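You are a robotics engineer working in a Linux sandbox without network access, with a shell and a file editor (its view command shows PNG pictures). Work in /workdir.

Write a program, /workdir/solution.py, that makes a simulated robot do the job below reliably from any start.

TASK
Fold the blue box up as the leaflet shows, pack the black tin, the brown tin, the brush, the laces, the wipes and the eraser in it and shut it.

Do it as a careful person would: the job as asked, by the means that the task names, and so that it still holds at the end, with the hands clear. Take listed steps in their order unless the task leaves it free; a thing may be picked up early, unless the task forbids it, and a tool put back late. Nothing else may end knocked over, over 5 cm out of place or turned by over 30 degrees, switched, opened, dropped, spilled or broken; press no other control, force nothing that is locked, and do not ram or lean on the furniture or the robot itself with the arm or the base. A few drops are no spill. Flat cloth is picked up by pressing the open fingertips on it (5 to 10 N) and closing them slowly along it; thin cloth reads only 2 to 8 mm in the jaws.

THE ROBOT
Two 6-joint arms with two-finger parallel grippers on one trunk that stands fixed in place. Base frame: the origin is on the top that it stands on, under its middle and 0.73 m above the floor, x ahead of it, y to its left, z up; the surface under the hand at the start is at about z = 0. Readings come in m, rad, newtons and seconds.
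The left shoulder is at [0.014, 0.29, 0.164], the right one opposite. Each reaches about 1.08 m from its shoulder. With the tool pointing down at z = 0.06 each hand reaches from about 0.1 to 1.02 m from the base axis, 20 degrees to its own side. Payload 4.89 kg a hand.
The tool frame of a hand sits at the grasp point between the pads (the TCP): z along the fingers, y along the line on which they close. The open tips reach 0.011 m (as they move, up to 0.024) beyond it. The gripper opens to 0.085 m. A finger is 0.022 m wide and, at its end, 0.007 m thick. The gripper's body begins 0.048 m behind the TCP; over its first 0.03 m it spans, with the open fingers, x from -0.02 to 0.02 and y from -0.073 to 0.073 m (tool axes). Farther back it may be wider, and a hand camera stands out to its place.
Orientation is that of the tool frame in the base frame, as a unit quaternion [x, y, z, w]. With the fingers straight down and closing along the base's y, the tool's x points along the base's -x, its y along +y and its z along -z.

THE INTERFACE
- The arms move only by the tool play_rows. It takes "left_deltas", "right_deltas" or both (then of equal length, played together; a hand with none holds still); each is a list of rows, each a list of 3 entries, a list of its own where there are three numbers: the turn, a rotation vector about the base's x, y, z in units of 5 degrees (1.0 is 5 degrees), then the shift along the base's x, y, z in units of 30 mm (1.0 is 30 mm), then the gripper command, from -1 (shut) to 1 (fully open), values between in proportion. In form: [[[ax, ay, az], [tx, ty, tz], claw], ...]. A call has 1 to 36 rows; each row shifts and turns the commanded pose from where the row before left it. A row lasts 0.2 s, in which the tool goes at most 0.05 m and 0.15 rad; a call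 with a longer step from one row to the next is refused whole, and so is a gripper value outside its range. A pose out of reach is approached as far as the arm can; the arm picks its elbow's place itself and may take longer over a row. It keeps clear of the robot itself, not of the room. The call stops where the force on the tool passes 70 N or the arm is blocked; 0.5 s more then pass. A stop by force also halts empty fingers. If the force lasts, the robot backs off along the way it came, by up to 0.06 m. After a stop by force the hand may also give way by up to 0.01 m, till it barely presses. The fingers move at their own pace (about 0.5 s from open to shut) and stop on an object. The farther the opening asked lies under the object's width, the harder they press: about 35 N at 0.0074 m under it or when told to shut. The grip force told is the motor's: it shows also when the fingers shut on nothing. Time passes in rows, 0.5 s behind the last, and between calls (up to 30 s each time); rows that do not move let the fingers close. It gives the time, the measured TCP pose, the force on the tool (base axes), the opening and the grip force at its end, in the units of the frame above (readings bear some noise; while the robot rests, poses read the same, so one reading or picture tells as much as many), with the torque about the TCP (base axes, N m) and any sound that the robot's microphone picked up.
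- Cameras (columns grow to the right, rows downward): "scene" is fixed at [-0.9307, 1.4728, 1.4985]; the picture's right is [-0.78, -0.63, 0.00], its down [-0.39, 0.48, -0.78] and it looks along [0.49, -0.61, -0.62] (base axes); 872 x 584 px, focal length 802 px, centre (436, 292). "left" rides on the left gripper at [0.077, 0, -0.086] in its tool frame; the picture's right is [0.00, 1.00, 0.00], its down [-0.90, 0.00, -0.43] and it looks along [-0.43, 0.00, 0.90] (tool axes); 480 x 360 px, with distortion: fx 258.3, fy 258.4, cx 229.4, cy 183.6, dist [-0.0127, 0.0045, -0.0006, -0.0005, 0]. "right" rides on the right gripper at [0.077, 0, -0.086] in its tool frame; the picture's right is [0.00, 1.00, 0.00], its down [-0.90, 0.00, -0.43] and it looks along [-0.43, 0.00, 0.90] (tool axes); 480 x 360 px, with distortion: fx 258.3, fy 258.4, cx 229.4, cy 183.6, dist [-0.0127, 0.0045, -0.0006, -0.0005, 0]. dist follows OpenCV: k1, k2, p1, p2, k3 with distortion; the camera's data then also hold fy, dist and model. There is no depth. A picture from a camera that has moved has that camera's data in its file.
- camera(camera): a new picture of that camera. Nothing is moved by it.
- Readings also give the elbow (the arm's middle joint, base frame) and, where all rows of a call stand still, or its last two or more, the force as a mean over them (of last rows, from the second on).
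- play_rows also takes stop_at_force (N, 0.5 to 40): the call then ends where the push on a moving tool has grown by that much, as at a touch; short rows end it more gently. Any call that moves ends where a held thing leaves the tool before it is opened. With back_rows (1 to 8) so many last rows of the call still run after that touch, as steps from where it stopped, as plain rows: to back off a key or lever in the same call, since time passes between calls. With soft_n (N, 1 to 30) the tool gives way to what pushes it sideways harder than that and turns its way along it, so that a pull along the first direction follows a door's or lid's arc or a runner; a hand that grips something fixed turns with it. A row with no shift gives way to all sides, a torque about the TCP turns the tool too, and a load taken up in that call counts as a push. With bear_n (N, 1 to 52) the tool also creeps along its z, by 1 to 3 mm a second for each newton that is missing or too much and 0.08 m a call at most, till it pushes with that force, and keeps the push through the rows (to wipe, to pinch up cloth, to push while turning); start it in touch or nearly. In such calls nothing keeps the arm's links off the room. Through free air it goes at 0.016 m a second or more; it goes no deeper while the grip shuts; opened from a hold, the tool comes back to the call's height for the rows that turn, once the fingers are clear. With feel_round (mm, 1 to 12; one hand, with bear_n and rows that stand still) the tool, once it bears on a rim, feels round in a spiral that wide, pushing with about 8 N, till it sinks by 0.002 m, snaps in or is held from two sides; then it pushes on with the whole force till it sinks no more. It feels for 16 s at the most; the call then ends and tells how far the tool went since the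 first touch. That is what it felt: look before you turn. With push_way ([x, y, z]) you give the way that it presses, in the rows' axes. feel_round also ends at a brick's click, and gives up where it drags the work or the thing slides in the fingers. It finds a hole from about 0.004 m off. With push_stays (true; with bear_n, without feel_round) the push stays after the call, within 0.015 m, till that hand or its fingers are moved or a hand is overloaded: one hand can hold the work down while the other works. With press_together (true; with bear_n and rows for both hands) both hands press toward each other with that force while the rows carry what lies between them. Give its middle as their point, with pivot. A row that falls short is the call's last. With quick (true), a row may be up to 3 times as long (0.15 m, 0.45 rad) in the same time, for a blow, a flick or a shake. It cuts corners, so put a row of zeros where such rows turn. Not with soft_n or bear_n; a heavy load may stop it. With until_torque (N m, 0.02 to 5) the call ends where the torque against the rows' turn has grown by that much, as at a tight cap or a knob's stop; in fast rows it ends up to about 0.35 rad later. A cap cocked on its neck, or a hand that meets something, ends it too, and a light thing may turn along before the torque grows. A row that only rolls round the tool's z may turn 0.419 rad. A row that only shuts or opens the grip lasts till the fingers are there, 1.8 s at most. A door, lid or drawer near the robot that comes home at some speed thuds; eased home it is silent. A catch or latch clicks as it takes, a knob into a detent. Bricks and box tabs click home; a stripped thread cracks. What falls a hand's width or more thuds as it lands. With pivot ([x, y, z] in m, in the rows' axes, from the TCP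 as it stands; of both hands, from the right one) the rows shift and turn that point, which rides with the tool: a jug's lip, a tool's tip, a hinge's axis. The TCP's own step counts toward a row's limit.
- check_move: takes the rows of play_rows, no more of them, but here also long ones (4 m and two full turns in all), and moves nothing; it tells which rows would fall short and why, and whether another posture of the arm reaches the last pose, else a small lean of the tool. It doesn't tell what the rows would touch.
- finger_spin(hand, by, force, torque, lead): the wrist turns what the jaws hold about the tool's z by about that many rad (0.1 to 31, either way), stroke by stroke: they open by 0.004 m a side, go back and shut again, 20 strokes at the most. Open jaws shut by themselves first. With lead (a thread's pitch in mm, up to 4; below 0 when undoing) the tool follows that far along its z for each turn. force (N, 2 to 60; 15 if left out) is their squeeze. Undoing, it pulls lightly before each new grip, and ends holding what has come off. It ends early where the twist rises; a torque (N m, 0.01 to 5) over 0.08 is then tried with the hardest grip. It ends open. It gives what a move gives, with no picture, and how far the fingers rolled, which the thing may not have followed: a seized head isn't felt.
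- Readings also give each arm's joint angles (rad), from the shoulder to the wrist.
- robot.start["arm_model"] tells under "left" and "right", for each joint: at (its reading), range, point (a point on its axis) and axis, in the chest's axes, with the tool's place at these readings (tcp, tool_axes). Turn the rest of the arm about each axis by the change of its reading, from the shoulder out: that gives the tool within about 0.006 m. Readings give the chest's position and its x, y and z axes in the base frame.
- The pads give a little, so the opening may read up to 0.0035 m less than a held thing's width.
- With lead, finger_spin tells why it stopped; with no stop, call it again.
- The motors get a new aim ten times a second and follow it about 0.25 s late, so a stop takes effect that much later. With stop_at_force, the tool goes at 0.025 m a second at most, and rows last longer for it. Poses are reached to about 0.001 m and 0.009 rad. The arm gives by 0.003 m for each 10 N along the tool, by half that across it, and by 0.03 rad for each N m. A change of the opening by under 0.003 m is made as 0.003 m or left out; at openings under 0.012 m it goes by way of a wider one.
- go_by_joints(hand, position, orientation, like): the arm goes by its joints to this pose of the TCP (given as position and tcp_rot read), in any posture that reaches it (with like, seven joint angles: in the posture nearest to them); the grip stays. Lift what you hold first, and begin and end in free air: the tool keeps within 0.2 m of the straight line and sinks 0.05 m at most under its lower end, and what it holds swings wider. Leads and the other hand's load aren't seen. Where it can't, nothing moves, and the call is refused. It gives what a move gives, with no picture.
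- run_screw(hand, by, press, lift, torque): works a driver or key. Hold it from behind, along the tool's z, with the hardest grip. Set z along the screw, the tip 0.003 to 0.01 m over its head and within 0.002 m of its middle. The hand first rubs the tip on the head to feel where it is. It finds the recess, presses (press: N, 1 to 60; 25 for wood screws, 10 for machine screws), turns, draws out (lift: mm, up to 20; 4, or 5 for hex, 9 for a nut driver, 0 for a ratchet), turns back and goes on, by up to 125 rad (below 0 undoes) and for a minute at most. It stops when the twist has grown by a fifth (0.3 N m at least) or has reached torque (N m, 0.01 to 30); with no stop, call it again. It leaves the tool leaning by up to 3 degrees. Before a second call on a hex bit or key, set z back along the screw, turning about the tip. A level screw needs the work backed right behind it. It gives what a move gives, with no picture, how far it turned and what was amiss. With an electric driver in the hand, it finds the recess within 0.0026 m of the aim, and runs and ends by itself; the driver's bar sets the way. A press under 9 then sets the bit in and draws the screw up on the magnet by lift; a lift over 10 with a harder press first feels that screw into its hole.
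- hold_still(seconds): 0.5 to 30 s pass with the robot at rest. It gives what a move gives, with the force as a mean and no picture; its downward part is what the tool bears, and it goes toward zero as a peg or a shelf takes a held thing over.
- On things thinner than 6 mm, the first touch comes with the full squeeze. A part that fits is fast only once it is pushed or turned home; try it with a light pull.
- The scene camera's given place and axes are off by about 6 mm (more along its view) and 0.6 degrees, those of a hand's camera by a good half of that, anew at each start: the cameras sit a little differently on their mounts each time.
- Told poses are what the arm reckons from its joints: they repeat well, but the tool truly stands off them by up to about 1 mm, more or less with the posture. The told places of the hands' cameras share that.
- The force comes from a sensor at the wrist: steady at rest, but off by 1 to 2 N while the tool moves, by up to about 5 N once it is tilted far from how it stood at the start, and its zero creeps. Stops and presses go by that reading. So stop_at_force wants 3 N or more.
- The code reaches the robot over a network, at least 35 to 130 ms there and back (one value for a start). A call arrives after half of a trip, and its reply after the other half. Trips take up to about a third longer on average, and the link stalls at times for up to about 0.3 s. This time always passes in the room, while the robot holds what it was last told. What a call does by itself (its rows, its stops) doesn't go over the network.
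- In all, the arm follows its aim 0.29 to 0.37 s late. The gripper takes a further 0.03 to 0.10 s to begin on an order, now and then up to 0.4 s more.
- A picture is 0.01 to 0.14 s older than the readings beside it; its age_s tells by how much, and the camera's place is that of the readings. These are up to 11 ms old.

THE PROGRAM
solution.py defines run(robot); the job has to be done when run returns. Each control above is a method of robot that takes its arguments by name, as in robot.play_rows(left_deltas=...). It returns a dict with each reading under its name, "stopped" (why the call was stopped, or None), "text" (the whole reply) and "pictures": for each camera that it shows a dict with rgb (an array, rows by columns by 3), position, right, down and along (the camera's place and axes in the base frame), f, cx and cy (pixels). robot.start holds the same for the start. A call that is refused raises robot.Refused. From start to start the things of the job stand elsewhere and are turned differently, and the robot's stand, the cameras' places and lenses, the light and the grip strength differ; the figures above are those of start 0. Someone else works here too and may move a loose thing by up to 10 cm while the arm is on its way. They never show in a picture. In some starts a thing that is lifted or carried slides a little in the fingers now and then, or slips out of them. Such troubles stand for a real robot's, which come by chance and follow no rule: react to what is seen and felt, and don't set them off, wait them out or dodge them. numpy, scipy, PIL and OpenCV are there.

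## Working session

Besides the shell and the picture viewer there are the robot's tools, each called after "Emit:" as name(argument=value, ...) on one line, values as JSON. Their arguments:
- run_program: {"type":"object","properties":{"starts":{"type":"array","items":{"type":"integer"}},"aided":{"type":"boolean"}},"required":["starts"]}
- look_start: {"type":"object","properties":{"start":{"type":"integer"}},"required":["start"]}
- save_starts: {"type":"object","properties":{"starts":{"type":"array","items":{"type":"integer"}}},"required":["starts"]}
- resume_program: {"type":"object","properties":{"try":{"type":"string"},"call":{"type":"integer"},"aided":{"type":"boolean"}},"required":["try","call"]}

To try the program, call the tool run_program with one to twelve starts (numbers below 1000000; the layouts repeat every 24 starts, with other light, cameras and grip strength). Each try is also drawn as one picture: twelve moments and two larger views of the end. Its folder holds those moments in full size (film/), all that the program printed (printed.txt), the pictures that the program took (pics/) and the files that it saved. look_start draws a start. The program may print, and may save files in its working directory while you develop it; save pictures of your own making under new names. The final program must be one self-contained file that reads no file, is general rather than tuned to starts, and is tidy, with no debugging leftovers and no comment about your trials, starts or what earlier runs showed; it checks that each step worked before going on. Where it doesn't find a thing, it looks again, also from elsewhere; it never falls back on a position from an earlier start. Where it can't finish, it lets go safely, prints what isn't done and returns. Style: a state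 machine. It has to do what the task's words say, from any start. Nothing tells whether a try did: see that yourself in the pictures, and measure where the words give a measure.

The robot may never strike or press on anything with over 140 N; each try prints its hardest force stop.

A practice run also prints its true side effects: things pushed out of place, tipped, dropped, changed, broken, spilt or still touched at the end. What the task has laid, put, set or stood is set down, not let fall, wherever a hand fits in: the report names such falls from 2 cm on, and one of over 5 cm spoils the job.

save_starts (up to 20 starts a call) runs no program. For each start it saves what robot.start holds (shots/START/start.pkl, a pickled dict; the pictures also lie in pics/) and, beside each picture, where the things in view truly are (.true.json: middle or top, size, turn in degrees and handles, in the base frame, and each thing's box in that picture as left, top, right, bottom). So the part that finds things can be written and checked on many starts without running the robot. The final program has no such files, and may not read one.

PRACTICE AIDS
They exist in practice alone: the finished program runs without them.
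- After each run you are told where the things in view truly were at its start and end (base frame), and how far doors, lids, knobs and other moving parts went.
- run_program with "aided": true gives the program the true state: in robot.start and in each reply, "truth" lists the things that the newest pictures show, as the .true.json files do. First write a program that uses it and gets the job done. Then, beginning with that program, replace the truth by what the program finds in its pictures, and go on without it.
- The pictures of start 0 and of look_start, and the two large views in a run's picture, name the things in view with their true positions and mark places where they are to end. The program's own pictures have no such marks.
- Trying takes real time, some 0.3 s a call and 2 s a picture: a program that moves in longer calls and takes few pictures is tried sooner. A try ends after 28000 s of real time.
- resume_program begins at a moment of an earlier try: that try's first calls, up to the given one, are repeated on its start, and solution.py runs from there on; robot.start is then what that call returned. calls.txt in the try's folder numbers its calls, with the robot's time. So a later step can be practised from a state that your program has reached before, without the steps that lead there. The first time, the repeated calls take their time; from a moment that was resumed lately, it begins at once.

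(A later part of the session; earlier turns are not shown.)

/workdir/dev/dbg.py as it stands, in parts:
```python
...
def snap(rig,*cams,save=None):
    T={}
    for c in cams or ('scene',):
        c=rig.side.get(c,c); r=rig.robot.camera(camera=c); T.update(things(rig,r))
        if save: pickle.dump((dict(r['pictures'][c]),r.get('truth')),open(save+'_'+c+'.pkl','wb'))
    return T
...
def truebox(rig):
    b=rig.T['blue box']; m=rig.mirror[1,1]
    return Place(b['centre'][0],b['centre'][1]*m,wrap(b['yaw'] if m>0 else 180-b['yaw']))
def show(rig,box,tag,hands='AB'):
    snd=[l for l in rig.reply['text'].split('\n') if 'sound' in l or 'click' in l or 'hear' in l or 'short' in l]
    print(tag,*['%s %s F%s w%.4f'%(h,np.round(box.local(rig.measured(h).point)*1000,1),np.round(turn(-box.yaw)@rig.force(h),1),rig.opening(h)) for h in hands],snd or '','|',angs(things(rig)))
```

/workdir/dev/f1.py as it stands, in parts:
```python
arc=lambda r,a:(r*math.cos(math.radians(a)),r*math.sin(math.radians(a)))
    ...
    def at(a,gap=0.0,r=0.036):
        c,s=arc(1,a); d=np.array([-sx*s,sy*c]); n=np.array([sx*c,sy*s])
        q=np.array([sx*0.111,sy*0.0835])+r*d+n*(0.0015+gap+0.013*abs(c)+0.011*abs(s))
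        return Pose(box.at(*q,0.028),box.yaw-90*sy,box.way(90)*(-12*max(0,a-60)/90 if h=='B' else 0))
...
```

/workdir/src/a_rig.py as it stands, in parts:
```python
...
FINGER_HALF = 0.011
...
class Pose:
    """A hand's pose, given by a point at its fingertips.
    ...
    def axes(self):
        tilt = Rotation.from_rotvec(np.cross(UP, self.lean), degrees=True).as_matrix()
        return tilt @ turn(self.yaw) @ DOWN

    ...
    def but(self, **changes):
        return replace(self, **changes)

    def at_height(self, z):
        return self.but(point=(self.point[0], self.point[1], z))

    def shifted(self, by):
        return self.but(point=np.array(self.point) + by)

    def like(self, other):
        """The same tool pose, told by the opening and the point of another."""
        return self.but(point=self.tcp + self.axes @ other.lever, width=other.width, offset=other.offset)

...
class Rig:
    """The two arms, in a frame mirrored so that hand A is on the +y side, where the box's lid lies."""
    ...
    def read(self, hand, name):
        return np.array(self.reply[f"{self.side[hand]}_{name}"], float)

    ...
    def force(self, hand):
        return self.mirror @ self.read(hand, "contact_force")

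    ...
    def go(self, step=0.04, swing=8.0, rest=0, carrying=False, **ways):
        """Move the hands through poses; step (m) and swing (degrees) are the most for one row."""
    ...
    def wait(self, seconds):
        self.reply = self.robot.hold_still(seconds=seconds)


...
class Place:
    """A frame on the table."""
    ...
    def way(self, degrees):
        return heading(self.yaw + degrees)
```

Emit:
resume_program(try="034_start1", call=220, aided=true)

```text
start 1: the program ran to its end; ended at 588 s after 77 calls; force stops 0; side effects: kit box flap is still touched; picture: runs/044_start1/film.png
truly, at the start (base frame, m): blue box middle [0.233, -0.122, 0.002], turned -172.0 degrees; black tin middle [0.279, 0.171, 0.011], turned -30.0 degrees; blue box inside top [0.233, -0.124, 0.003], turned -172.0 degrees; brown tin middle [0.19, 0.247, 0.011], turned 170.0 degrees; brush middle [0.269, 0.328, 0.012], turned 156.0 degrees; laces middle [0.019, 0.128, 0.009], turned 82.0 degrees; wipes middle [0.153, 0.163, 0.01], turned -164.0 degrees; eraser middle [0.381, 0.14, 0.009], turned -50.0 degrees; blue box left front ear middle [0.349, 0.007, 0.002], turned to -0.0 degrees (shut 90.0, open 0.0); blue box left side middle [0.365, -0.104, 0.002], turned to 0.0 degrees (shut 90.0, open 0.0); blue box left back ear middle [0.38, -0.216, 0.002], turned to 0.0 degrees (shut 90.0, open 0.0); blue box front wall middle [0.218, -0.01, 0.002], turned to -0.0 degrees (shut 90.0, open 0.0); blue box wall top middle [0.214, 0.02, 0.002], turned to -0.0 degrees (shut 90.0, open 0.0); blue box inner wall middle [0.21, 0.049, 0.002], turned to -0.0 degrees (shut 90.0, open 0.0); blue box back wall middle [0.248, -0.234, 0.002], turned to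 -0.0 degrees (shut 90.0, open 0.0)
truly, at the end (base frame, m): blue box middle [0.216, 0.089, 0.002], turned 157.0 degrees; black tin middle [0.276, 0.216, 0.011], turned -27.0 degrees; blue box inside top [0.215, 0.087, 0.003], turned 157.0 degrees; brown tin middle [0.194, 0.269, 0.011], turned 172.0 degrees; brush middle [0.269, 0.328, 0.012], turned 156.0 degrees; laces middle [0.019, 0.128, 0.009], turned 82.0 degrees; wipes middle [0.16, 0.231, 0.01], turned 157.0 degrees; eraser middle [0.385, 0.146, 0.009], turned -63.0 degrees; blue box lid flap middle [0.245, 0.159, 0.133], turned to -5.4 degrees (shut 90.0, open 0.0); blue box lid middle [0.209, 0.073, 0.088], turned to 70.6 degrees (shut 90.0, open 0.0); blue box wall top middle [0.248, 0.166, 0.055], turned to 75.9 degrees (shut 90.0, open 0.0); blue box inner wall middle [0.246, 0.162, 0.03], turned to 103.0 degrees (shut 90.0, open 0.0); blue box front wall middle [0.249, 0.169, 0.028], turned to 89.6 degrees (shut 90.0, open 0.0); blue box right lid wing middle [0.119, 0.123, 0.071], turned to 89.3 degrees (shut 90.0, open 0.0); blue box left lid wing middle [0.307, 0.045, 0.071], turned to 91.9 degrees (shut 90.0, open 0.0); blue box right side middle [0.117, 0.13, 0.028], turned to 89.2 degrees (shut 90.0, open 0.0)
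truly, parts that move: blue box left front ear turns from 90 (shut) to 0 (open) degrees: -0 at the start, -0 to -0 on the way, -0 at the end; blue box left side turns from 90 (shut) to 0 (open) degrees: 0 at the start, 0 to 89.3 on the way, 89.3 at the end; blue box left back ear turns from 90 (shut) to 0 (open) degrees: 0 at the start, 0 to 87.7 on the way, 87.7 at the end; blue box front wall turns from 90 (shut) to 0 (open) degrees: -0 at the start, -0 to 90.1 on the way, 89.6 at the end; blue box wall top turns from 90 (shut) to 0 (open) degrees: -0 at the start, -0 to 81 on the way, 75.9 at the end; blue box inner wall turns from 90 (shut) to 0 (open) degrees: -0 at the start, -0 to 103.3 on the way, 103 at the end; blue box back wall turns from 90 (shut) to 0 (open) degrees: -0 at the start, -0.1 to 90.5 on the way, 90.5 at the end; blue box right lid wing turns from 90 (shut) to 0 (open) degrees: 89.5 at the start, 89.3 to 89.5 on the way, 89.3 at the end
 [0.25, 0.1, 0.002] -180.0 0 LBE:87.4 LW:92 LS:88.7 FLAP:57.7 RBE:88.2 RW:89.4
pinch A [  0.  303.6  27. ] F[ 0.1 -0.8 -0.5] w0.0030 B [ 40.3 -82.9  35. ] F[-1.   2.2  1.1] w0.0096  | box [0.249, 0.098, 0.002] -180.0 0 FW:89.7 IW:102.3 LW:92 LS:88.7 FLAP:88.9 RW:89.4 WT:78
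75 A [ -0.8 126.9 230.9] F[-1.7  2.3 -1.5] w0.0030 B [ 40.2 -83.2  35.1] F[-1.   0.   0.1] w0.0096  | box [0.249, 0.098, 0.003] 180.0 1 FW:90.1 IW:102.9 LW:92 LS:88.7 LID:12.3 FLAP:51.8 RW:89.4 WT:77.5
rel A [ -0.4 193.  211.5] F[ 0.1  1.2 -1.7] w0.0703 B [ 40.3 -83.   35.1] F[-0.2  0.5  0.3] w0.0096  | box [0.249, 0.099, 0.002] -180.0 0 FW:89.7 IW:103.2 LBE:87.7 LS:88.7 LID:-1.2 FLAP:57.8 RS:88.7 WT:77.1
90 A [-30.2  88.6 202.6] F[ 0.   0.9 -0.4] w0.0000 B [ 40.3 -83.2  35.1] F[-0.1 -0.3  0.5] w0.0096  | box [0.249, 0.099, 0.002] 180.0 0 FW:89.7 IW:103.2 LW:92 LS:88.7 LID:8.9 FLAP:58 RW:89.4 WT:77.1
lid30 A [-30.1  14.3 183.7] F[0.3 1.3 0.6] w0.0000 B [ 40.2 -83.2  35.1] F[-0.1  0.2  0.2] w0.0096  | box [0.249, 0.099, 0.002] 180.0 0 FW:89.7 IW:103.3 LW:92 LS:88.7 LID:29.1 FLAP:57.9 RW:89.4 WT:77
lid70 A [-30.2 -51.9 107.4] F[ 1.1 -0.3  0.5] w0.0000 B [  65.2 -125.    84.5] F[0.4 0.5 0.4] w0.0000  | box [0.248, 0.102, 0.002] 180.0 0 FW:89.7 IW:103.2 LW:92 LID:68.7 FLAP:57.9 RW:89.4 RS:88.7 WT:75.8
pushed A [-30.1 -51.6 107.7] F[0.7 0.3 1. ] w0.0000 B [ 65.7 -70.9  77.7] F[ 0.5 -0.1  0. ] w0.0000  | box [0.226, 0.09, 0.002] 162.0 0 FW:89.7 IW:103.2 LW:92 LID:69.7 FLAP:57 RW:89.4 RS:88.7 WT:75.8
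79 A [-30.7 -58.4  86.4] F[-0.6  1.7  4.2] w0.0000 B [ 65.1 -73.2  65.3] F[ 2.6 -1.2 -0.6] w0.0000  | box [0.215, 0.088, 0.002] 157.0 0 FW:89.7 IW:103.2 LW:92 LID:79 FLAP:31.2 RW:89.4 RS:88.8 WT:75.8
None
92 A [-30.3 -60.4  60.4] F[-1.9  9.1 22.1] w0.0000 B [  65.2 -129.9   99.9] F[1.5 0.7 0.9] w0.0000  | box [0.216, 0.088, 0.002] 157.0 0 FW:89.5 IW:103 LW:91.9 LS:89.3 LID:91 FLAP:-50 RW:89.4 RS:89.3 WT:76
off A [-30.5 -61.6 130.5] F[0.1 1.1 0.4] w0.0000 B [  65.2 -129.8   99.8] F[1.4 1.  0.8] w0.0000  | box [0.216, 0.088, 0.002] 157.0 0 FW:89.6 IW:103 LW:91.9 LID:70.6 FLAP:-6.2 RW:89.4 RS:89.3 WT:76
off10 A [-30.5 -61.6 130.4] F[0.4 0.9 0.2] w0.0000 B [  65.2 -129.8   99.8] F[1.6 0.9 0.7] w0.0000  | box [0.216, 0.088, 0.002] 157.0 0 FW:89.6 IW:103 LW:91.9 LID:70.6 FLAP:-5.5 RW:89.4 RS:89.2 WT:76
off40 A [-30.5 -61.6 130.4] F[ 0.   0.7 -0.2] w0.0000 B [  65.2 -129.8   99.8] F[1.6 1.1 0.7] w0.0000  | box [0.216, 0.089, 0.002] 157.0 0 FW:89.6 IW:103 LW:91.9 LID:70.6 FLAP:-5.4 RW:89.3 RS:89.2 WT:75.9
```

```bash
cd /workdir && tail -52 runs/044_start1/calls.txt | tr '\n' ';'
```

```text
246 479.8 s play_rows;247 480.7 s play_rows;248 481.8 s play_rows;249 481.9 s camera;250 485.4 s play_rows;251 486.6 s play_rows;252 488.1 s play_rows;253 491.6 s play_rows;254 492.9 s play_rows;255 495.3 s play_rows;256 499.0 s play_rows;257 499.1 s camera;258 499.2 s camera;259 502.8 s hold_still;260 504.7 s play_rows;261 506.6 s play_rows;262 507.4 s play_rows;263 507.5 s camera;264 507.6 s camera;265 513.1 s play_rows;266 517.4 s play_rows;267 517.5 s camera;268 517.6 s camera;269 519.5 s play_rows;270 519.5 s camera;271 519.6 s camera;272 521.1 s play_rows;273 524.8 s play_rows;274 527.0 s play_rows;275 527.1 s camera;276 527.2 s camera;277 530.5 s play_rows;278 530.6 s camera;279 530.7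 s camera;280 532.6 s play_rows;281 534.1 s play_rows;282 534.2 s camera;283 534.3 s camera;284 536.5 s play_rows;285 539.6 s play_rows;286 545.2 s hold_still;287 545.3 s camera;288 545.4 s camera;289 546.5 s play_rows;290 546.6 s camera;291 546.7 s camera;292 557.3 s hold_still;293 557.4 s camera;294 557.5 s camera;295 588.1 s hold_still;296 588.2 s camera;297 588.3 s camera;
```

```bash
cd /workdir && cat > dev/e41.py <<'EOF'
def run(robot):
    rig=Rig(robot,True); snap(rig); box=truebox(rig)
    def S(tag): rig.T={}; snap(rig,'scene','B'); show(rig,box,tag)
    rig.aim['B']=rig.aim['B'].but(width=0); rig.aim['A']=rig.aim['A'].but(width=0.07)
    def f(y,z): return Pose(box.at(0,y,z),box.yaw,(0,0,0),0,(0,-0.013))
    rig.go(A=[f(0.24,0.22),f(0.325,0.18),f(0.325,0.045)])
    rig.go(A=[f(0.0865+arc(0.2165,a)[0]+0.002,arc(0.2165,a)[1]-0.014) for a in range(15,91,5)],step=0.02)
    S(90)
    W=0.075
    def h(a,s=0.068,l=None):
        c,n=arc(1,a)
        return Pose(box.at(0,0.0865-s*n+0.002*c,0.0545+s*c+0.002*n),box.yaw,box.way(90)*(l or np.interp(a,[20,70],[45,33])),W,(0,-W/2-np.interp(a,[20,55],[0.007,0])))
    rig.go(A=[h(0,0.148,20),h(0,0.12,45),h(0)],step=0.02); S('down')
    rig.go(A=[h(a) for a in range(5,36,5)],step=0.01); S('lid35')
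    b=lambda y,z:Pose(box.at(0.0,y,z),box.yaw+90,box.way(90)*-10,0,(-FINGER_HALF,0))
    rig.go(B=rig.aim['B'].like(rig.aim['B'].but(width=0.03)),rest=2); rig.go(B=[rig.aim['B'].at_height(0.07),b(-0.125,0.085)])
    rig.go(A=[h(a) for a in range(40,71,5)],step=0.01); S('lid70')
    rig.go(B=[b(-0.10,0.08),b(-0.085,0.072),b(-0.072,0.066)],step=0.006,rest=2); S('pushed')
    q=rig.aim['A']
    rig.go(A=q.shifted((0,0,-0.006)),B=b(-0.073,0.063),step=0.003,rest=2); S('-6')
    rig.go(A=q.shifted((0,0,-0.013)),step=0.003,rest=2); S('-13')
    rig.go(B=[b(-0.10,0.07),b(-0.11,0.12)],step=0.01); S('away')
    t=lambda z:Pose(box.at(0,-0.066,z),box.yaw+90,box.way(90)*-10)
    rig.go(B=[t(0.12),t(0.09)]); rig.go(B=t(0.053),step=0.004,rest=2); print(rig.reply.get('heard')); rig.wait(5); S('home')
    rig.go(A=rig.aim['A'].shifted(-rig.aim['A'].axes[:,2]*0.08),B=t(0.13));  S('off')
    rig.wait(10); S('off10')
    rig.wait(30); S('off40')
EOF
cat src/a_rig.py dev/dbg.py dev/f1.py dev/e41.py > solution.py
```

```text
(no output)
```

Emit:
resume_program(try="044_start1", call=264, aided=true)

```text
start 1: the program ran to its end; ended at 590 s after 42 calls; force stops 0; side effects: kit box lid is still touched; picture: runs/045_start1/film.png
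truly, at the start (base frame, m): blue box middle [0.233, -0.122, 0.002], turned -172.0 degrees; black tin middle [0.279, 0.171, 0.011], turned -30.0 degrees; blue box inside top [0.233, -0.124, 0.003], turned -172.0 degrees; brown tin middle [0.19, 0.247, 0.011], turned 170.0 degrees; brush middle [0.269, 0.328, 0.012], turned 156.0 degrees; laces middle [0.019, 0.128, 0.009], turned 82.0 degrees; wipes middle [0.153, 0.163, 0.01], turned -164.0 degrees; eraser middle [0.381, 0.14, 0.009], turned -50.0 degrees; blue box left front ear middle [0.349, 0.007, 0.002], turned to -0.0 degrees (shut 90.0, open 0.0); blue box left side middle [0.365, -0.104, 0.002], turned to 0.0 degrees (shut 90.0, open 0.0); blue box left back ear middle [0.38, -0.216, 0.002], turned to 0.0 degrees (shut 90.0, open 0.0); blue box front wall middle [0.218, -0.01, 0.002], turned to -0.0 degrees (shut 90.0, open 0.0); blue box wall top middle [0.214, 0.02, 0.002], turned to -0.0 degrees (shut 90.0, open 0.0); blue box inner wall middle [0.21, 0.049, 0.002], turned to -0.0 degrees (shut 90.0, open 0.0); blue box back wall middle [0.248, -0.234, 0.002], turned to -0.0 degrees (shut 90.0, open 0.0)
truly, at the end (base frame, m): blue box middle [0.243, 0.194, 0.002], turned -177.0 degrees; black tin middle [0.272, 0.31, 0.011], turned -42.0 degrees; blue box inside top [0.243, 0.193, 0.003], turned -177.0 degrees; brown tin middle [0.194, 0.306, 0.011], turned 141.0 degrees; brush middle [0.272, 0.353, 0.012], turned 171.0 degrees; laces middle [0.019, 0.128, 0.009], turned 82.0 degrees; wipes middle [0.135, 0.298, 0.01], turned -177.0 degrees; eraser middle [0.385, 0.146, 0.009], turned -63.0 degrees; blue box lid middle [0.251, 0.055, 0.125], turned to 13.7 degrees (shut 90.0, open 0.0); blue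 box lid flap middle [0.252, 0.045, 0.219], turned to 57.9 degrees (shut 90.0, open 0.0); blue box right lid wing middle [0.148, 0.068, 0.134], turned to 89.3 degrees (shut 90.0, open 0.0); blue box left lid wing middle [0.351, 0.08, 0.134], turned to 91.9 degrees (shut 90.0, open 0.0); blue box back wall middle [0.249, 0.094, 0.024], turned to 58.6 degrees (shut 90.0, open 0.0); blue box wall top middle [0.238, 0.278, 0.055], turned to 75.5 degrees (shut 90.0, open 0.0); blue box left back ear middle [0.326, 0.115, 0.029], turned to 87.9 degrees (shut 90.0, open 0.0); blue box right back ear middle [0.17, 0.106, 0.029], turned to 88.5 degrees (shut 90.0, open 0.0)
truly, parts that move: blue box left front ear turns from 90 (shut) to 0 (open) degrees: -0 at the start, -0 to -0 on the way, -0 at the end; blue box left side turns from 90 (shut) to 0 (open) degrees: 0 at the start, 0 to 88.8 on the way, 88.6 at the end; blue box left back ear turns from 90 (shut) to 0 (open) degrees: 0 at the start, 0 to 90.1 on the way, 87.9 at the end; blue box front wall turns from 90 (shut) to 0 (open) degrees: -0 at the start, -0 to 90.1 on the way, 89.7 at the end; blue box wall top turns from 90 (shut) to 0 (open) degrees: -0 at the start, -0 to 81 on the way, 75.5 at the end; blue box inner wall turns from 90 (shut) to 0 (open) degrees: -0 at the start, -0 to 103.4 on the way, 103.4 at the end; blue box back wall turns from 90 (shut) to 0 (open) degrees: -0 at the start, -0.1 to 90.5 on the way, 58.6 at the end; blue box right lid wing turns from 90 (shut) to 0 (open) degrees: 89.5 at the start, 89.3 to 89.5 on the way, 89.3 at the end
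90 A [ -0.2  88.5 202.3] F[ 0.3  0.4 -0.8] w0.0000 B [ 42.3 -83.1  34.9] F[-0.8  0.3  1.1] w0.0096  | box [0.249, 0.099, 0.002] 180.0 0 FW:89.9 IW:103.3 LW:92 LS:88.7 LID:9.5 FLAP:58.3 RW:89.4 WT:77
down A [ -0.2  89.6 122.2] F[-0.4  0.9  1.8] w0.0751 B [ 42.5 -83.2  34.9] F[ 0.3 -0.4  0.8] w0.0096  | box [0.249, 0.099, 0.002] 180.0 0 BW:85.2 FW:89.7 IW:103.4 LBE:89.2 LS:88.7 LID:6.6 RBE:89.2 WT:76.9
lid35 A [  0.1  49.9 111.9] F[-0.4  2.4  2.1] w0.0755 B [ 42.3 -83.4  34.9] F[-0.6 -1.8  0.9] w0.0096  | box [0.249, 0.099, 0.002] 180.0 0 BW:90.5 FW:89.9 IW:103.4 LBE:90.1 LS:88.7 LID:31.3 RBE:90.1 WT:76.9
lid70 A [-0.4 24.2 79.5] F[ 0.9 -0.1  1.4] w0.0751 B [  -0.3 -125.2   84.5] F[-0.3  1.2  0.9] w0.0000  | box [0.244, 0.182, 0.002] -177.0 0 BW:75.6 FW:89.7 IW:103.4 LBE:88.5 LS:88.7 LID:15.5 RBE:88.7 RW:89.4 WT:75.6
pushed A [-0.3 24.1 79. ] F[0.4 0.2 0.7] w0.0751 B [ -0.6 -72.3  65.5] F[0.  1.3 0.5] w0.0000  | box [0.243, 0.192, 0.002] -177.0 1 BW:69 FW:89.7 IW:103.4 LBE:88 LS:88.7 LID:14.6 RBE:88.6 WT:75.6
-6 A [-0.3 24.2 73.7] F[-0.1  0.   0.8] w0.0751 B [  0.2 -73.   62.3] F[0.2 0.  0.9] w0.0000  | box [0.243, 0.194, 0.002] -177.0 0 BW:68.2 FW:89.7 IW:103.4 LBE:88 LS:88.7 LID:14.4 RBE:88.6 WT:75.6
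-13 A [ 0.1 24.1 66.3] F[0.7 0.2 0.6] w0.0751 B [  0.2 -73.   62.3] F[ 0.1 -0.1  0.9] w0.0000  | box [0.243, 0.194, 0.002] -177.0 0 BW:67.4 FW:89.7 IW:103.4 LBE:87.9 LS:88.6 LID:14.3 RBE:88.6 WT:75.6
away A [ 0.1 24.1 66.3] F[0.6 0.3 0.5] w0.0751 B [  -0.  -110.1  119.2] F[-0.3  1.   0. ] w0.0000  | box [0.243, 0.194, 0.002] -177.0 0 BW:67.4 FW:89.7 IW:103.4 LBE:87.9 LID:14.3 RBE:88.5 RW:89.4 WT:75.6
None
home A [ 0.1 24.1 66.3] F[0.2 0.3 0.5] w0.0751 B [  0.1 -66.1  52.4] F[-0.3  1.9  1. ] w0.0000  | box [0.243, 0.194, 0.002] -177.0 0 BW:67.4 FW:89.7 IW:103.4 LBE:87.9 LS:88.6 LID:14.3 RBE:88.5 WT:75.6
off A [ -0.4  67.3 133.7] F[ 0.5 -0.1  0.2] w0.0751 B [ -0.1 -66.2 129.2] F[-0.3  1.1  1.1] w0.0000  | box [0.243, 0.194, 0.002] -177.0 0 BW:58.6 LBE:87.9 LW:91.9 LID:13.7 FLAP:57.9 RBE:88.5 RW:89.4 WT:75.6
off10 A [ -0.2  67.2 133.2] F[ 0.6 -0.5  0. ] w0.0751 B [ -0.2 -66.3 129.1] F[0.  1.  0.9] w0.0000  | box [0.243, 0.194, 0.002] -177.0 0 BW:58.6 LBE:87.9 LW:91.9 LID:13.7 FLAP:57.9 RBE:88.5 RW:89.4 WT:75.6
off40 A [ -0.2  67.2 133.2] F[ 0.7 -0.4  0. ] w0.0751 B [ -0.2 -66.3 129.1] F[0.  1.  0.8] w0.0000  | box [0.243, 0.194, 0.002] -177.0 0 BW:58.6 LBE:87.9 LW:91.9 LID:13.7 FLAP:57.9 RBE:88.5 RW:89.3 WT:75.5
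```

```bash
cd /workdir && python - <<'EOF'
s=open('dev/e41.py').read()
s=s.replace("""    rig.go(A=[h(0,0.148,20),h(0,0.12,45),h(0)],step=0.02); S('down')
    rig.go(A=[h(a) for a in range(5,36,5)],step=0.01); S('lid35')
""","""    def k(a,s=0.148):
        c,n=arc(1,a)
        return Pose(box.at(0,0.0865-s*n+0.002*c,0.0545+s*c+0.002*n),box.yaw,box.way(90)*np.interp(a,[0,10,70],[0,20,33]),0,(0,-np.interp(a,[0,20,55],[0.013,0.009,0])))
    rig.go(A=[k(a) for a in range(5,31,5)],step=0.02); S('lid30')
""").replace("""    rig.go(A=[h(a) for a in range(40,71,5)],step=0.01); S('lid70')
""","""    rig.go(A=[k(a) for a in range(35,71,5)],step=0.02); S('lid70')
    rig.go(A=[h(70,0.148).but(width=w,offset=(0,-w/2)) for w in (0.015,0.03,0.045,0.06,0.075)],rest=1); S('open')
    rig.go(A=h(70),step=0.01); S('slid')
""")
s=s.replace("rig.go(A=[h(70,0.148).but(width=w,offset=(0,-w/2)) for w in (0.015,0.03,0.045,0.06,0.075)],rest=1); S('open')","rig.go(A=[h(70,0.148-w*0.5).but(width=w,offset=(0,-w/2)) for w in (0.015,0.03,0.045,0.06,0.075)],rest=1); S('open')")
open('dev/e42.py','w').write(s)
EOF
cat src/a_rig.py dev/dbg.py dev/f1.py dev/e42.py > solution.py
```

```text
(no output)
```

Emit:
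resume_program(try="044_start1", call=264, aided=true)

```text
start 1: the program crashed; ended at 542 s after 33 calls; force stops 1, the hardest at 78 N; side effects: kit box lid is still touched; picture: runs/046_start1/film.png
truly, at the start (base frame, m): blue box middle [0.233, -0.122, 0.002], turned -172.0 degrees; black tin middle [0.279, 0.171, 0.011], turned -30.0 degrees; blue box inside top [0.233, -0.124, 0.003], turned -172.0 degrees; brown tin middle [0.19, 0.247, 0.011], turned 170.0 degrees; brush middle [0.269, 0.328, 0.012], turned 156.0 degrees; laces middle [0.019, 0.128, 0.009], turned 82.0 degrees; wipes middle [0.153, 0.163, 0.01], turned -164.0 degrees; eraser middle [0.381, 0.14, 0.009], turned -50.0 degrees; blue box left front ear middle [0.349, 0.007, 0.002], turned to -0.0 degrees (shut 90.0, open 0.0); blue box left side middle [0.365, -0.104, 0.002], turned to 0.0 degrees (shut 90.0, open 0.0); blue box left back ear middle [0.38, -0.216, 0.002], turned to 0.0 degrees (shut 90.0, open 0.0); blue box front wall middle [0.218, -0.01, 0.002], turned to -0.0 degrees (shut 90.0, open 0.0); blue box wall top middle [0.214, 0.02, 0.002], turned to -0.0 degrees (shut 90.0, open 0.0); blue box inner wall middle [0.21, 0.049, 0.002], turned to -0.0 degrees (shut 90.0, open 0.0); blue box back wall middle [0.248, -0.234, 0.002], turned to -0.0 degrees (shut 90.0, open 0.0)
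truly, at the end (base frame, m): blue box middle [0.251, 0.117, 0.002], turned -178.0 degrees; black tin middle [0.274, 0.237, 0.011], turned -25.0 degrees; brown tin middle [0.19, 0.277, 0.011], turned 160.0 degrees; brush middle [0.269, 0.328, 0.012], turned 156.0 degrees; laces middle [0.019, 0.128, 0.009], turned 82.0 degrees; wipes middle [0.151, 0.228, 0.01], turned -178.0 degrees; eraser middle [0.385, 0.146, 0.009], turned -63.0 degrees; blue box back wall middle [0.254, 0.029, 0.028], turned to 86.3 degrees (shut 90.0, open 0.0); blue box lid flap middle [0.248, 0.19, 0.076], turned to 90.0 degrees (shut 90.0, open 0.0); blue box lid middle [0.251, 0.106, 0.076], turned to 78.5 degrees (shut 90.0, open 0.0); blue box wall top middle [0.248, 0.2, 0.054], turned to 91.4 degrees (shut 90.0, open 0.0); blue box inner wall middle [0.248, 0.197, 0.028], turned to 87.8 degrees (shut 90.0, open 0.0); blue box front wall middle [0.248, 0.204, 0.028], turned to 89.4 degrees (shut 90.0, open 0.0); blue box left lid wing middle [0.352, 0.118, 0.057], turned to 91.2 degrees (shut 90.0, open 0.0); blue box right side middle [0.144, 0.113, 0.028], turned to 89.3 degrees (shut 90.0, open 0.0); blue box left side middle [0.358, 0.121, 0.028], turned to 89.3 degrees (shut 90.0, open 0.0)
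truly, parts that move: blue box left front ear turns from 90 (shut) to 0 (open) degrees: -0 at the start, -0 to -0 on the way, -0 at the end; blue box left side turns from 90 (shut) to 0 (open) degrees: 0 at the start, 0 to 89.3 on the way, 89.3 at the end; blue box left back ear turns from 90 (shut) to 0 (open) degrees: 0 at the start, 0 to 89.3 on the way, 89.3 at the end; blue box front wall turns from 90 (shut) to 0 (open) degrees: -0 at the start, -0 to 90.2 on the way, 89.4 at the end; blue box wall top turns from 90 (shut) to 0 (open) degrees: -0 at the start, -0 to 91.4 on the way, 91.4 at the end; blue box inner wall turns from 90 (shut) to 0 (open) degrees: -0 at the start, -0 to 103.5 on the way, 87.8 at the end; blue box back wall turns from 90 (shut) to 0 (open) degrees: -0 at the start, -0 to 90.5 on the way, 86.3 at the end; blue box lid flap turns from 90 (shut) to 0 (open) degrees: 57.8 at the start, 57.7 to 117.4 on the way, 90 at the end
 [0.249, 0.099, 0.002] 180.0 0 FW:89.7 IW:103.3 LW:92 LS:88.7 LID:9.4 FLAP:58.4 RW:89.4 WT:77
lid30 A [ -0.1  15.1 183.9] F[0.3 1.2 1.1] w0.0000 B [ 42.4 -83.5  35.2] F[-0.7 -0.3  0.3] w0.0096  | box [0.249, 0.099, 0.002] 180.0 1 FW:90.2 IW:103.3 LW:92 LS:88.7 LID:28 FLAP:58.3 RW:89.4 WT:77
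lid70 A [ -0.1 -50.9 107.2] F[-0.7  0.6  1.8] w0.0000 B [  -0.4 -124.4   84.5] F[0.5 1.4 0.9] w0.0000  | box [0.25, 0.122, 0.002] -178.0 0 BW:90.5 FW:89.7 IW:103.4 LW:92 LID:65.8 FLAP:58.2 RW:89.4 WT:75.5
open A [ -0.1 -15.8  95.1] F[ 0.4 -0.9  4.2] w0.0773 B [  -0.4 -124.4   84.5] F[0.3 1.5 0.9] w0.0000  | box [0.25, 0.122, 0.002] -178.0 0 BW:86.5 FW:89.7 IW:103.4 LBE:89.3 LW:92 LID:68.8 FLAP:57.9 RW:89.4 WT:75.5
slid A [-0.4 24.4 80.3] F[-0.7  0.5  2.3] w0.0751 B [  -0.4 -124.4   84.5] F[0.5 1.4 0.9] w0.0000  | box [0.25, 0.119, 0.002] -178.0 0 BW:84.7 FW:89.7 IW:103.4 LBE:89.2 LW:91.7 LID:68 FLAP:57.7 RW:89.4 WT:75.5
pushed A [ 0.  24.3 82.5] F[-0.5  3.1  6.6] w0.0759 B [ -0.5 -72.   65.4] F[ 0.7 -2.4  0.4] w0.0000  | box [0.25, 0.119, 0.002] -178.0 0 BW:84.1 FW:89.7 IW:103.5 LBE:89.1 LW:91.7 LID:65.8 FLAP:112 RW:89.3 WT:75.5
-6 A [-0.3 24.2 77.5] F[-0.9  0.7  9.2] w0.0762 B [ -0.7 -72.8  62.3] F[-0.3 -0.9 -0.1] w0.0000  | box [0.25, 0.119, 0.002] -178.0 0 BW:84.8 FW:89.7 IW:103.5 LBE:89.2 LW:91.6 LID:69.5 FLAP:117.1 RW:89.3 WT:75.5
-13 A [ 0.1 23.8 74.6] F[-1.3  3.2 18.3] w0.0784 B [ -0.5 -73.6  61.4] F[-0.6 -4.   0. ] w0.0000  | box [0.25, 0.119, 0.002] -178.0 0 BW:85.1 FW:89.7 IW:103.5 LBE:89.2 LW:91.4 LID:70.8 FLAP:117.4 RW:89.3 WT:75.5
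away A [-0.  23.2 68.7] F[-0.1  0.1  5.3] w0.0759 B [  -0.6 -109.6  119.4] F[0.  1.2 0.9] w0.0000  | box [0.251, 0.117, 0.002] -178.0 0 BW:86.2 FW:89.6 IW:103.5 LBE:89.3 LW:91.3 LID:77.9 FLAP:89.8 RW:89.3 WT:75.5
Traceback (most recent call last):
  File "solution.py", line 330, in run
    rig.go(B=[t(0.12),t(0.09)]); rig.go(B=t(0.053),step=0.004,rest=2); print(rig.reply.get('heard')); rig.wait(5); S('home')
                                 ~~~~~~^^^^^^^^^^^^^^^^^^^^^^^^^^^^^^
  File "solution.py", line 170, in go
    raise Trouble(stopped)
<run_path>.Trouble: stopped in row 6 (left hand): the force on the tool passed its limit at 78 N (the readings are from after the stop); the commanded pose is now the measured one
```

```bash
cd /workdir && tail -7 runs/046_start1/calls.txt | tr '\n' ';'; cat > dev/e43.py <<'EOF'
def run(robot):
    rig=Rig(robot,True); snap(rig); box=truebox(rig)
    def S(tag): rig.T={}; snap(rig,'scene','B'); show(rig,box,tag)
    rig.aim['B']=rig.aim['B'].but(width=0); rig.aim['A']=rig.aim['A'].but(width=0.075)
    t=lambda z:Pose(box.at(0,-0.055,z),box.yaw+90,box.way(90)*-10)
    rig.go(B=[t(0.12),t(0.09)]); S('pre')
    rig.go(A=rig.aim['A'].shifted(-rig.aim['A'].axes[:,2]*0.08)); S('A off')
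    for z in (0.075,0.068,0.062,0.058,0.055):
        rig.go(B=t(z),step=0.004,rest=2); print(rig.reply.get('heard')); show(rig,box,z,'B')
    rig.wait(5); S('home')
    rig.go(B=t(0.13));  S('off')
    rig.wait(10); S('off10')
    rig.wait(30); S('off40')
    rig.wait(30); S('off70')
EOF
cat src/a_rig.py dev/dbg.py dev/f1.py dev/e43.py > solution.py
```

```text
291 536.1 s camera;292 536.2 s camera;293 538.7 s play_rows;294 538.8 s camera;295 538.9 s camera;296 540.2 s play_rows;297 541.9 s play_rows;
```

Emit:
resume_program(try="046_start1", call=295, aided=true)

```text
start 1: the program crashed; ended at 545 s after 9 calls; force stops 1, the hardest at 79 N; side effects: kit box lid is still touched; picture: runs/047_start1/film.png
truly, at the start (base frame, m): blue box middle [0.233, -0.122, 0.002], turned -172.0 degrees; black tin middle [0.279, 0.171, 0.011], turned -30.0 degrees; blue box inside top [0.233, -0.124, 0.003], turned -172.0 degrees; brown tin middle [0.19, 0.247, 0.011], turned 170.0 degrees; brush middle [0.269, 0.328, 0.012], turned 156.0 degrees; laces middle [0.019, 0.128, 0.009], turned 82.0 degrees; wipes middle [0.153, 0.163, 0.01], turned -164.0 degrees; eraser middle [0.381, 0.14, 0.009], turned -50.0 degrees; blue box left front ear middle [0.349, 0.007, 0.002], turned to -0.0 degrees (shut 90.0, open 0.0); blue box left side middle [0.365, -0.104, 0.002], turned to 0.0 degrees (shut 90.0, open 0.0); blue box left back ear middle [0.38, -0.216, 0.002], turned to 0.0 degrees (shut 90.0, open 0.0); blue box front wall middle [0.218, -0.01, 0.002], turned to -0.0 degrees (shut 90.0, open 0.0); blue box wall top middle [0.214, 0.02, 0.002], turned to -0.0 degrees (shut 90.0, open 0.0); blue box inner wall middle [0.21, 0.049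, 0.002], turned to -0.0 degrees (shut 90.0, open 0.0); blue box back wall middle [0.248, -0.234, 0.002], turned to -0.0 degrees (shut 90.0, open 0.0)
truly, at the end (base frame, m): blue box middle [0.251, 0.116, 0.002], turned -178.0 degrees; black tin middle [0.274, 0.237, 0.011], turned -25.0 degrees; brown tin middle [0.19, 0.277, 0.011], turned 160.0 degrees; brush middle [0.269, 0.328, 0.012], turned 156.0 degrees; laces middle [0.019, 0.128, 0.009], turned 82.0 degrees; wipes middle [0.151, 0.228, 0.01], turned -178.0 degrees; eraser middle [0.385, 0.146, 0.009], turned -63.0 degrees; blue box lid flap middle [0.249, 0.189, 0.076], turned to 90.0 degrees (shut 90.0, open 0.0); blue box wall top middle [0.249, 0.2, 0.054], turned to 93.1 degrees (shut 90.0, open 0.0); blue box lid middle [0.252, 0.105, 0.076], turned to 78.6 degrees (shut 90.0, open 0.0); blue box inner wall middle [0.249, 0.196, 0.028], turned to 86.1 degrees (shut 90.0, open 0.0); blue box front wall middle [0.249, 0.203, 0.028], turned to 89.5 degrees (shut 90.0, open 0.0); blue box back wall middle [0.254, 0.028, 0.028], turned to 86.2 degrees (shut 90.0, open 0.0); blue box right back ear middle [0.176, 0.031, 0.028], turned to 89.4 degrees (shut 90.0, open 0.0); blue box left lid wing middle [0.353, 0.116, 0.057], turned to 91.2 degrees (shut 90.0, open 0.0); blue box right lid wing middle [0.149, 0.111, 0.057], turned to 89.3 degrees (shut 90.0, open 0.0)
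truly, parts that move: blue box left front ear turns from 90 (shut) to 0 (open) degrees: -0 at the start, -0 to -0 on the way, -0 at the end; blue box left side turns from 90 (shut) to 0 (open) degrees: 0 at the start, 0 to 88.7 on the way, 88.7 at the end; blue box left back ear turns from 90 (shut) to 0 (open) degrees: 0 at the start, 0 to 89.4 on the way, 89.4 at the end; blue box front wall turns from 90 (shut) to 0 (open) degrees: -0 at the start, -0 to 90.2 on the way, 89.5 at the end; blue box wall top turns from 90 (shut) to 0 (open) degrees: -0 at the start, -0 to 95 on the way, 93.1 at the end; blue box inner wall turns from 90 (shut) to 0 (open) degrees: -0 at the start, -0 to 103.5 on the way, 86.1 at the end; blue box back wall turns from 90 (shut) to 0 (open) degrees: -0 at the start, -0 to 90.5 on the way, 86.2 at the end; blue box lid flap turns from 90 (shut) to 0 (open) degrees: 57.8 at the start, 57.7 to 117.4 on the way, 90 at the end
pre A [-4.  72.9 47.7] F[ 0.1 -1.1  4.7] w0.0759 B [  1.2 -54.6 100.1] F[-5.4  0.3 27.6] w0.0000  | box [0.251, 0.116, 0.002] -178.0 0 BW:86.1 FW:89.4 IW:94.3 LBE:89.3 LW:91.2 LID:78.4 FLAP:89.9 RW:89.3 WT:84.9
A off A [ -6.2 116.7 113.3] F[-0.1 -0.2  0.6] w0.0747 B [  1.3 -54.6 100.1] F[-4.8  0.1 27.5] w0.0000  | box [0.251, 0.116, 0.002] -178.0 0 BW:86.2 FW:89.4 IW:94.3 LBE:89.3 LW:91.2 LID:78.4 FLAP:89.8 RW:89.3 WT:84.9
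None
0.075 B [  1.2 -55.1  98.5] F[-14.1  -3.2  65.8] w0.0000  | box [0.252, 0.116, 0.001] -178.0 0 BW:86.1 FW:89.4 IW:85.5 LBE:89.3 LW:91.2 LID:78.9 FLAP:89.7 RW:89.3 WT:95
Traceback (most recent call last):
  File "solution.py", line 311, in run
    rig.go(B=t(z),step=0.004,rest=2); print(rig.reply.get('heard')); show(rig,box,z,'B')
    ~~~~~~^^^^^^^^^^^^^^^^^^^^^^^^^^
  File "solution.py", line 170, in go
    raise Trouble(stopped)
<run_path>.Trouble: stopped in row 2 (left hand): the force on the tool passed its limit at 79 N (the readings are from after the stop); the commanded pose is now the measured one
```

```bash
cd /workdir && cat > dev/e44.py <<'EOF'
def run(robot):
    rig=Rig(robot,True); snap(rig); box=truebox(rig)
    def S(tag): rig.T={}; snap(rig,'scene','B'); show(rig,box,tag)
    rig.aim['B']=rig.aim['B'].but(width=0); rig.aim['A']=rig.aim['A'].but(width=0.07)
    def f(y,z): return Pose(box.at(0,y,z),box.yaw,(0,0,0),0,(0,-0.013))
    rig.go(A=[f(0.24,0.22),f(0.325,0.18),f(0.325,0.045)])
    rig.go(A=[f(0.0865+arc(0.2165,a)[0]+0.002,arc(0.2165,a)[1]-0.014) for a in range(15,91,5)],step=0.02)
    W=0.075
    def h(a,s=0.068,l=None):
        c,n=arc(1,a)
        return Pose(box.at(0,0.0865-s*n+0.002*c,0.0545+s*c+0.002*n),box.yaw,box.way(90)*(l or np.interp(a,[20,70],[45,33])),W,(0,-W/2-np.interp(a,[20,55],[0.007,0])))
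    rig.go(A=[h(0,0.148,20),h(0,0.12,45),h(0)],step=0.02)
    rig.go(A=[h(a) for a in range(5,31,5)],step=0.01); S('lid30')
    by=np.array([0,0.1,0]); rig.go(A=rig.aim['A'].shifted(by),B=rig.aim['B'].shifted(by),step=0.015); box=Place(box.x,box.y+0.1,box.yaw)
    b=lambda y,z,l=3:Pose(box.at(0.0,y,z),box.yaw+90,box.way(90)*-l,0.05,(-FINGER_HALF,0))
    rig.go(B=rig.aim['B'].like(rig.aim['B'].but(width=0.03)),rest=2); rig.go(B=[rig.aim['B'].at_height(0.07),b(-0.11,0.07,30),b(-0.10,0.025,30),b(-0.0885,0.025,30)]); S('stop')
    rig.go(A=[h(a) for a in range(35,74,2)],step=0.01); S('lid73')
    rig.go(B=[b(-0.125,0.025,30),b(-0.125,0.07)])
    rig.go(B=[b(-0.105,0.07),b(-0.09,0.066),b(-0.078,0.061),b(-0.075,0.06)],step=0.005,rest=2); S('pushed')
    q=rig.aim['A']
    rig.go(A=q.shifted((0,0,-0.005)),step=0.003,rest=2); S('-5')
    rig.go(A=q.shifted((0,0,-0.010)),B=b(-0.078,0.06),step=0.003,rest=2); S('-10')
    rig.go(A=q.shifted((0,0,-0.014)),B=b(-0.081,0.06),step=0.003,rest=2); S('-14')
    rig.go(B=[b(-0.10,0.07),b(-0.11,0.12)],step=0.01); S('away')
    t=lambda z:Pose(box.at(0,-0.055,z),box.yaw+90,box.way(90)*-3,0.05)
    rig.go(B=[t(0.12),t(0.09)])
    for z in (0.075,0.066,0.06,0.056,0.053):
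        rig.go(B=t(z),step=0.004,rest=2); print(rig.reply.get('heard')); show(rig,box,z,'B')
        if rig.force('B')[2]>12: break
    rig.wait(5); S('home')
    rig.go(A=rig.aim['A'].shifted(-rig.aim['A'].axes[:,2]*0.08),B=t(0.13));  S('off')
    rig.wait(10); S('off10')
    rig.wait(30); S('off40')
EOF
cat src/a_rig.py dev/dbg.py dev/f1.py dev/e44.py > solution.py
```

```text
(no output)
```

Emit:
resume_program(try="044_start1", call=264, aided=true)

```text
start 1: the program ran to its end; ended at 603 s after 49 calls; force stops 0; side effects: kit box lid is still touched; picture: runs/048_start1/film.png
truly, at the start (base frame, m): blue box middle [0.233, -0.122, 0.002], turned -172.0 degrees; black tin middle [0.279, 0.171, 0.011], turned -30.0 degrees; blue box inside top [0.233, -0.124, 0.003], turned -172.0 degrees; brown tin middle [0.19, 0.247, 0.011], turned 170.0 degrees; brush middle [0.269, 0.328, 0.012], turned 156.0 degrees; laces middle [0.019, 0.128, 0.009], turned 82.0 degrees; wipes middle [0.153, 0.163, 0.01], turned -164.0 degrees; eraser middle [0.381, 0.14, 0.009], turned -50.0 degrees; blue box left front ear middle [0.349, 0.007, 0.002], turned to -0.0 degrees (shut 90.0, open 0.0); blue box left side middle [0.365, -0.104, 0.002], turned to 0.0 degrees (shut 90.0, open 0.0); blue box left back ear middle [0.38, -0.216, 0.002], turned to 0.0 degrees (shut 90.0, open 0.0); blue box front wall middle [0.218, -0.01, 0.002], turned to -0.0 degrees (shut 90.0, open 0.0); blue box wall top middle [0.214, 0.02, 0.002], turned to -0.0 degrees (shut 90.0, open 0.0); blue box inner wall middle [0.21, 0.049, 0.002], turned to -0.0 degrees (shut 90.0, open 0.0); blue box back wall middle [0.248, -0.234, 0.002], turned to -0.0 degrees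 (shut 90.0, open 0.0)
truly, at the end (base frame, m): blue box middle [0.249, 0.109, 0.002], turned -179.0 degrees; black tin middle [0.276, 0.223, 0.011], turned -26.0 degrees; blue box inside top [0.249, 0.107, 0.003], turned -179.0 degrees; brown tin middle [0.19, 0.266, 0.011], turned 166.0 degrees; brush middle [0.269, 0.328, 0.012], turned 156.0 degrees; laces middle [0.019, 0.128, 0.009], turned 82.0 degrees; wipes middle [0.154, 0.218, 0.01], turned -179.0 degrees; eraser middle [0.385, 0.146, 0.009], turned -63.0 degrees; blue box lid middle [0.251, -0.032, 0.124], turned to 13.5 degrees (shut 90.0, open 0.0); blue box back wall middle [0.251, 0.008, 0.024], turned to 57.7 degrees (shut 90.0, open 0.0); blue box lid flap middle [0.252, -0.045, 0.218], turned to 57.3 degrees (shut 90.0, open 0.0); blue box right back ear middle [0.173, 0.024, 0.029], turned to 88.4 degrees (shut 90.0, open 0.0); blue box right lid wing middle [0.149, -0.015, 0.134], turned to 89.3 degrees (shut 90.0, open 0.0); blue box left back ear middle [0.328, 0.026, 0.029], turned to 87.8 degrees (shut 90.0, open 0.0); blue box left lid wing middle [0.352, -0.012, 0.134], turned to 91.9 degrees (shut 90.0, open 0.0); blue box right side middle [0.142, 0.107, 0.028], turned to 88.5 degrees (shut 90.0, open 0.0)
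truly, parts that move: blue box left front ear turns from 90 (shut) to 0 (open) degrees: -0 at the start, -0 to -0 on the way, -0 at the end; blue box left side turns from 90 (shut) to 0 (open) degrees: 0 at the start, 0 to 88.7 on the way, 88.6 at the end; blue box left back ear turns from 90 (shut) to 0 (open) degrees: 0 at the start, 0 to 90.1 on the way, 87.8 at the end; blue box front wall turns from 90 (shut) to 0 (open) degrees: -0 at the start, -0 to 90.2 on the way, 89.7 at the end; blue box wall top turns from 90 (shut) to 0 (open) degrees: -0 at the start, -0 to 77.1 on the way, 75.4 at the end; blue box inner wall turns from 90 (shut) to 0 (open) degrees: -0 at the start, -0 to 103.6 on the way, 103.6 at the end; blue box back wall turns from 90 (shut) to 0 (open) degrees: -0 at the start, -0 to 90.5 on the way, 57.7 at the end; blue box lid flap turns from 90 (shut) to 0 (open) degrees: 57.8 at the start, 57.3 to 72.3 on the way, 57.3 at the end
 IW:103.6 LBE:87.8 LS:88.6 LID:14.2 RBE:88.5 RS:88.6 WT:75.4
-5 A [-0.3 11.2 71.2] F[0.6 0.1 1.4] w0.0751 B [ -1.  -53.2  30. ] F[-0.3  1.5  1.1] w0.0496  | box [0.249, 0.108, 0.002] -179.0 0 BW:67.1 FW:89.7 LBE:87.8 LS:88.6 LID:14.2 RBE:88.5 RS:88.6 WT:75.4
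-10 A [-0.5 11.3 67.1] F[0.1 0.4 0.9] w0.0751 B [ -0.6 -56.4  29.9] F[-0.7  1.8  1.7] w0.0500  | box [0.249, 0.108, 0.002] -179.0 0 BW:66.8 FW:89.7 LBE:87.8 LS:88.6 LID:14.2 RBE:88.5 RS:88.6 WT:75.4
-14 A [-0.3 11.4 62.7] F[-0.3  0.5  0.4] w0.0751 B [ -0.7 -59.   29.8] F[-0.1  2.2  1.2] w0.0500  | box [0.249, 0.109, 0.002] -179.0 0 BW:66.4 FW:89.7 LBE:87.8 LS:88.6 LID:14.2 RBE:88.5 RS:88.6 WT:75.4
away A [-0.2 11.3 62.7] F[-0.3  0.1  0.4] w0.0751 B [ -1.2 -88.1  90. ] F[-0.7  1.3  1.3] w0.0500  | box [0.249, 0.109, 0.002] -179.0 0 BW:66.4 FW:89.7 LBE:87.8 LS:88.6 LID:14.2 RBE:88.5 RS:88.6 WT:75.4
None
0.075 B [ -0.4 -32.   39.1] F[-0.3  2.3  1.6] w0.0496  | box [0.249, 0.109, 0.002] -179.0 0 BW:66.4 LBE:87.8 LW:91.9 LS:88.6 LID:14.2 RBE:88.4 RW:89.4 RS:88.6
None
0.066 B [  0.1 -31.6  30.5] F[0.  2.4 1.2] w0.0496  | box [0.249, 0.109, 0.002] -179.0 0 BW:66.4 LBE:87.8 LW:91.9 LS:88.6 LID:14.2 RBE:88.4 RW:89.4 RS:88.6
None
0.06 B [ -0.3 -32.   24.3] F[-0.4  1.3  1.7] w0.0496  | box [0.249, 0.109, 0.002] -179.0 0 BW:66.4 LBE:87.8 LW:91.9 LS:88.6 LID:14.2 RBE:88.4 RW:89.4 RS:88.6
None
0.056 B [ -0.2 -31.7  20.2] F[-0.8  1.8  1.6] w0.0500  | box [0.249, 0.109, 0.002] -179.0 0 BW:66.4 LBE:87.8 LW:91.9 LS:88.6 LID:14.2 RBE:88.4 RW:89.4 RS:88.6
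None
0.053 B [ -0.1 -31.8  17.5] F[0.5 2.  1.9] w0.0496  | box [0.249, 0.109, 0.002] -179.0 0 BW:66.3 LBE:87.8 LW:91.9 LS:88.6 LID:14.2 RBE:88.4 RW:89.4 RS:88.6
home A [-0.2 11.3 62.7] F[-0.5  0.1  0.5] w0.0751 B [ -0.1 -31.8  17.5] F[0.6 2.1 1.9] w0.0496  | box [0.249, 0.109, 0.002] -179.0 0 BW:66.3 LBE:87.8 LW:91.9 LS:88.6 LID:14.2 RBE:88.4 RW:89.4 RS:88.6
off A [ -0.3  54.7 129.1] F[ 0.5 -0.7  1. ] w0.0751 B [ -1.  -31.1  95.1] F[0.5 1.1 1.3] w0.0500  | box [0.249, 0.109, 0.002] -179.0 0 BW:57.6 LBE:87.8 LW:91.9 LS:88.6 LID:13.6 FLAP:57.4 RBE:88.4 RW:89.3 RS:88.6
off10 A [ -0.4  54.5 129. ] F[ 0.8 -0.4  0.8] w0.0751 B [ -0.3 -31.4  94.6] F[0.4 0.9 1.2] w0.0500  | box [0.249, 0.109, 0.002] -179.0 0 BW:57.7 LBE:87.8 LW:91.9 LID:13.5 FLAP:57.4 RBE:88.4 RW:89.3 RS:88.6
off40 A [ -0.4  54.5 129. ] F[ 0.3 -0.6  0.7] w0.0751 B [ -0.3 -31.3  94.6] F[0.5 1.2 1.3] w0.0500  | box [0.249, 0.109, 0.002] -179.0 0 BW:57.7 LBE:87.8 LW:91.9 LID:13.5 FLAP:57.3 RBE:88.4 RW:89.3 RS:88.5
```

```bash
cd /workdir && head -4 runs/048_start1/printed.txt | cut -c1-330
```

```text
lid30 A [  0.1  54.8 115.1] F[-0.6  2.8  2.2] w0.0755 B [ 42.5 -83.6  35.2] F[ 0.  -0.8 -0.3] w0.0096  | box [0.249, 0.099, 0.002] 180.0 0 BW:90.5 FW:89.9 IW:103.4 LBE:90.1 LS:88.7 LID:26.2 RBE:90.1 WT:76.9
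stop A [ -0.2  43.1 114.7] F[-0.5  0.   1.4] w0.0751 B [  -0.2 -103.2   40. ] F[-0.2  1.6  2. ] w0.0500 ["left hand out of reach, approached as far as the arm can: row 19 (row 19: the arm would meet the robot's body; short by 0.016 m and 0.0 rad)"] | box [0.249, 0.102, 0.002] -180.0 0 BW:57.7 FW:89.7 IW:103.6 LS:88.7 LID:12.9 RW
lid73 A [-0.3 11.2 76.4] F[0.7 0.9 1.4] w0.0751 B [  -0.4 -103.3   40.1] F[-0.2  1.6  1.9] w0.0500  | box [0.249, 0.108, 0.002] -179.0 0 BW:67.6 FW:89.7 IW:103.6 LBE:87.9 LS:88.7 LID:14.2 RBE:88.5 RS:88.7 WT:75.4
pushed A [-0.3 11.2 76.3] F[0.2 0.9 1.2] w0.0751 B [ -1.  -53.2  30. ] F[-0.3  1.5  0.8] w0.0496  | box [0.249, 0.108, 0.002] -179.0 0 BW:67.5 IW:103.6 LBE:87.8 LS:88.6 LID:14.2 RBE:88.5 RS:88.6 WT:75.4
```

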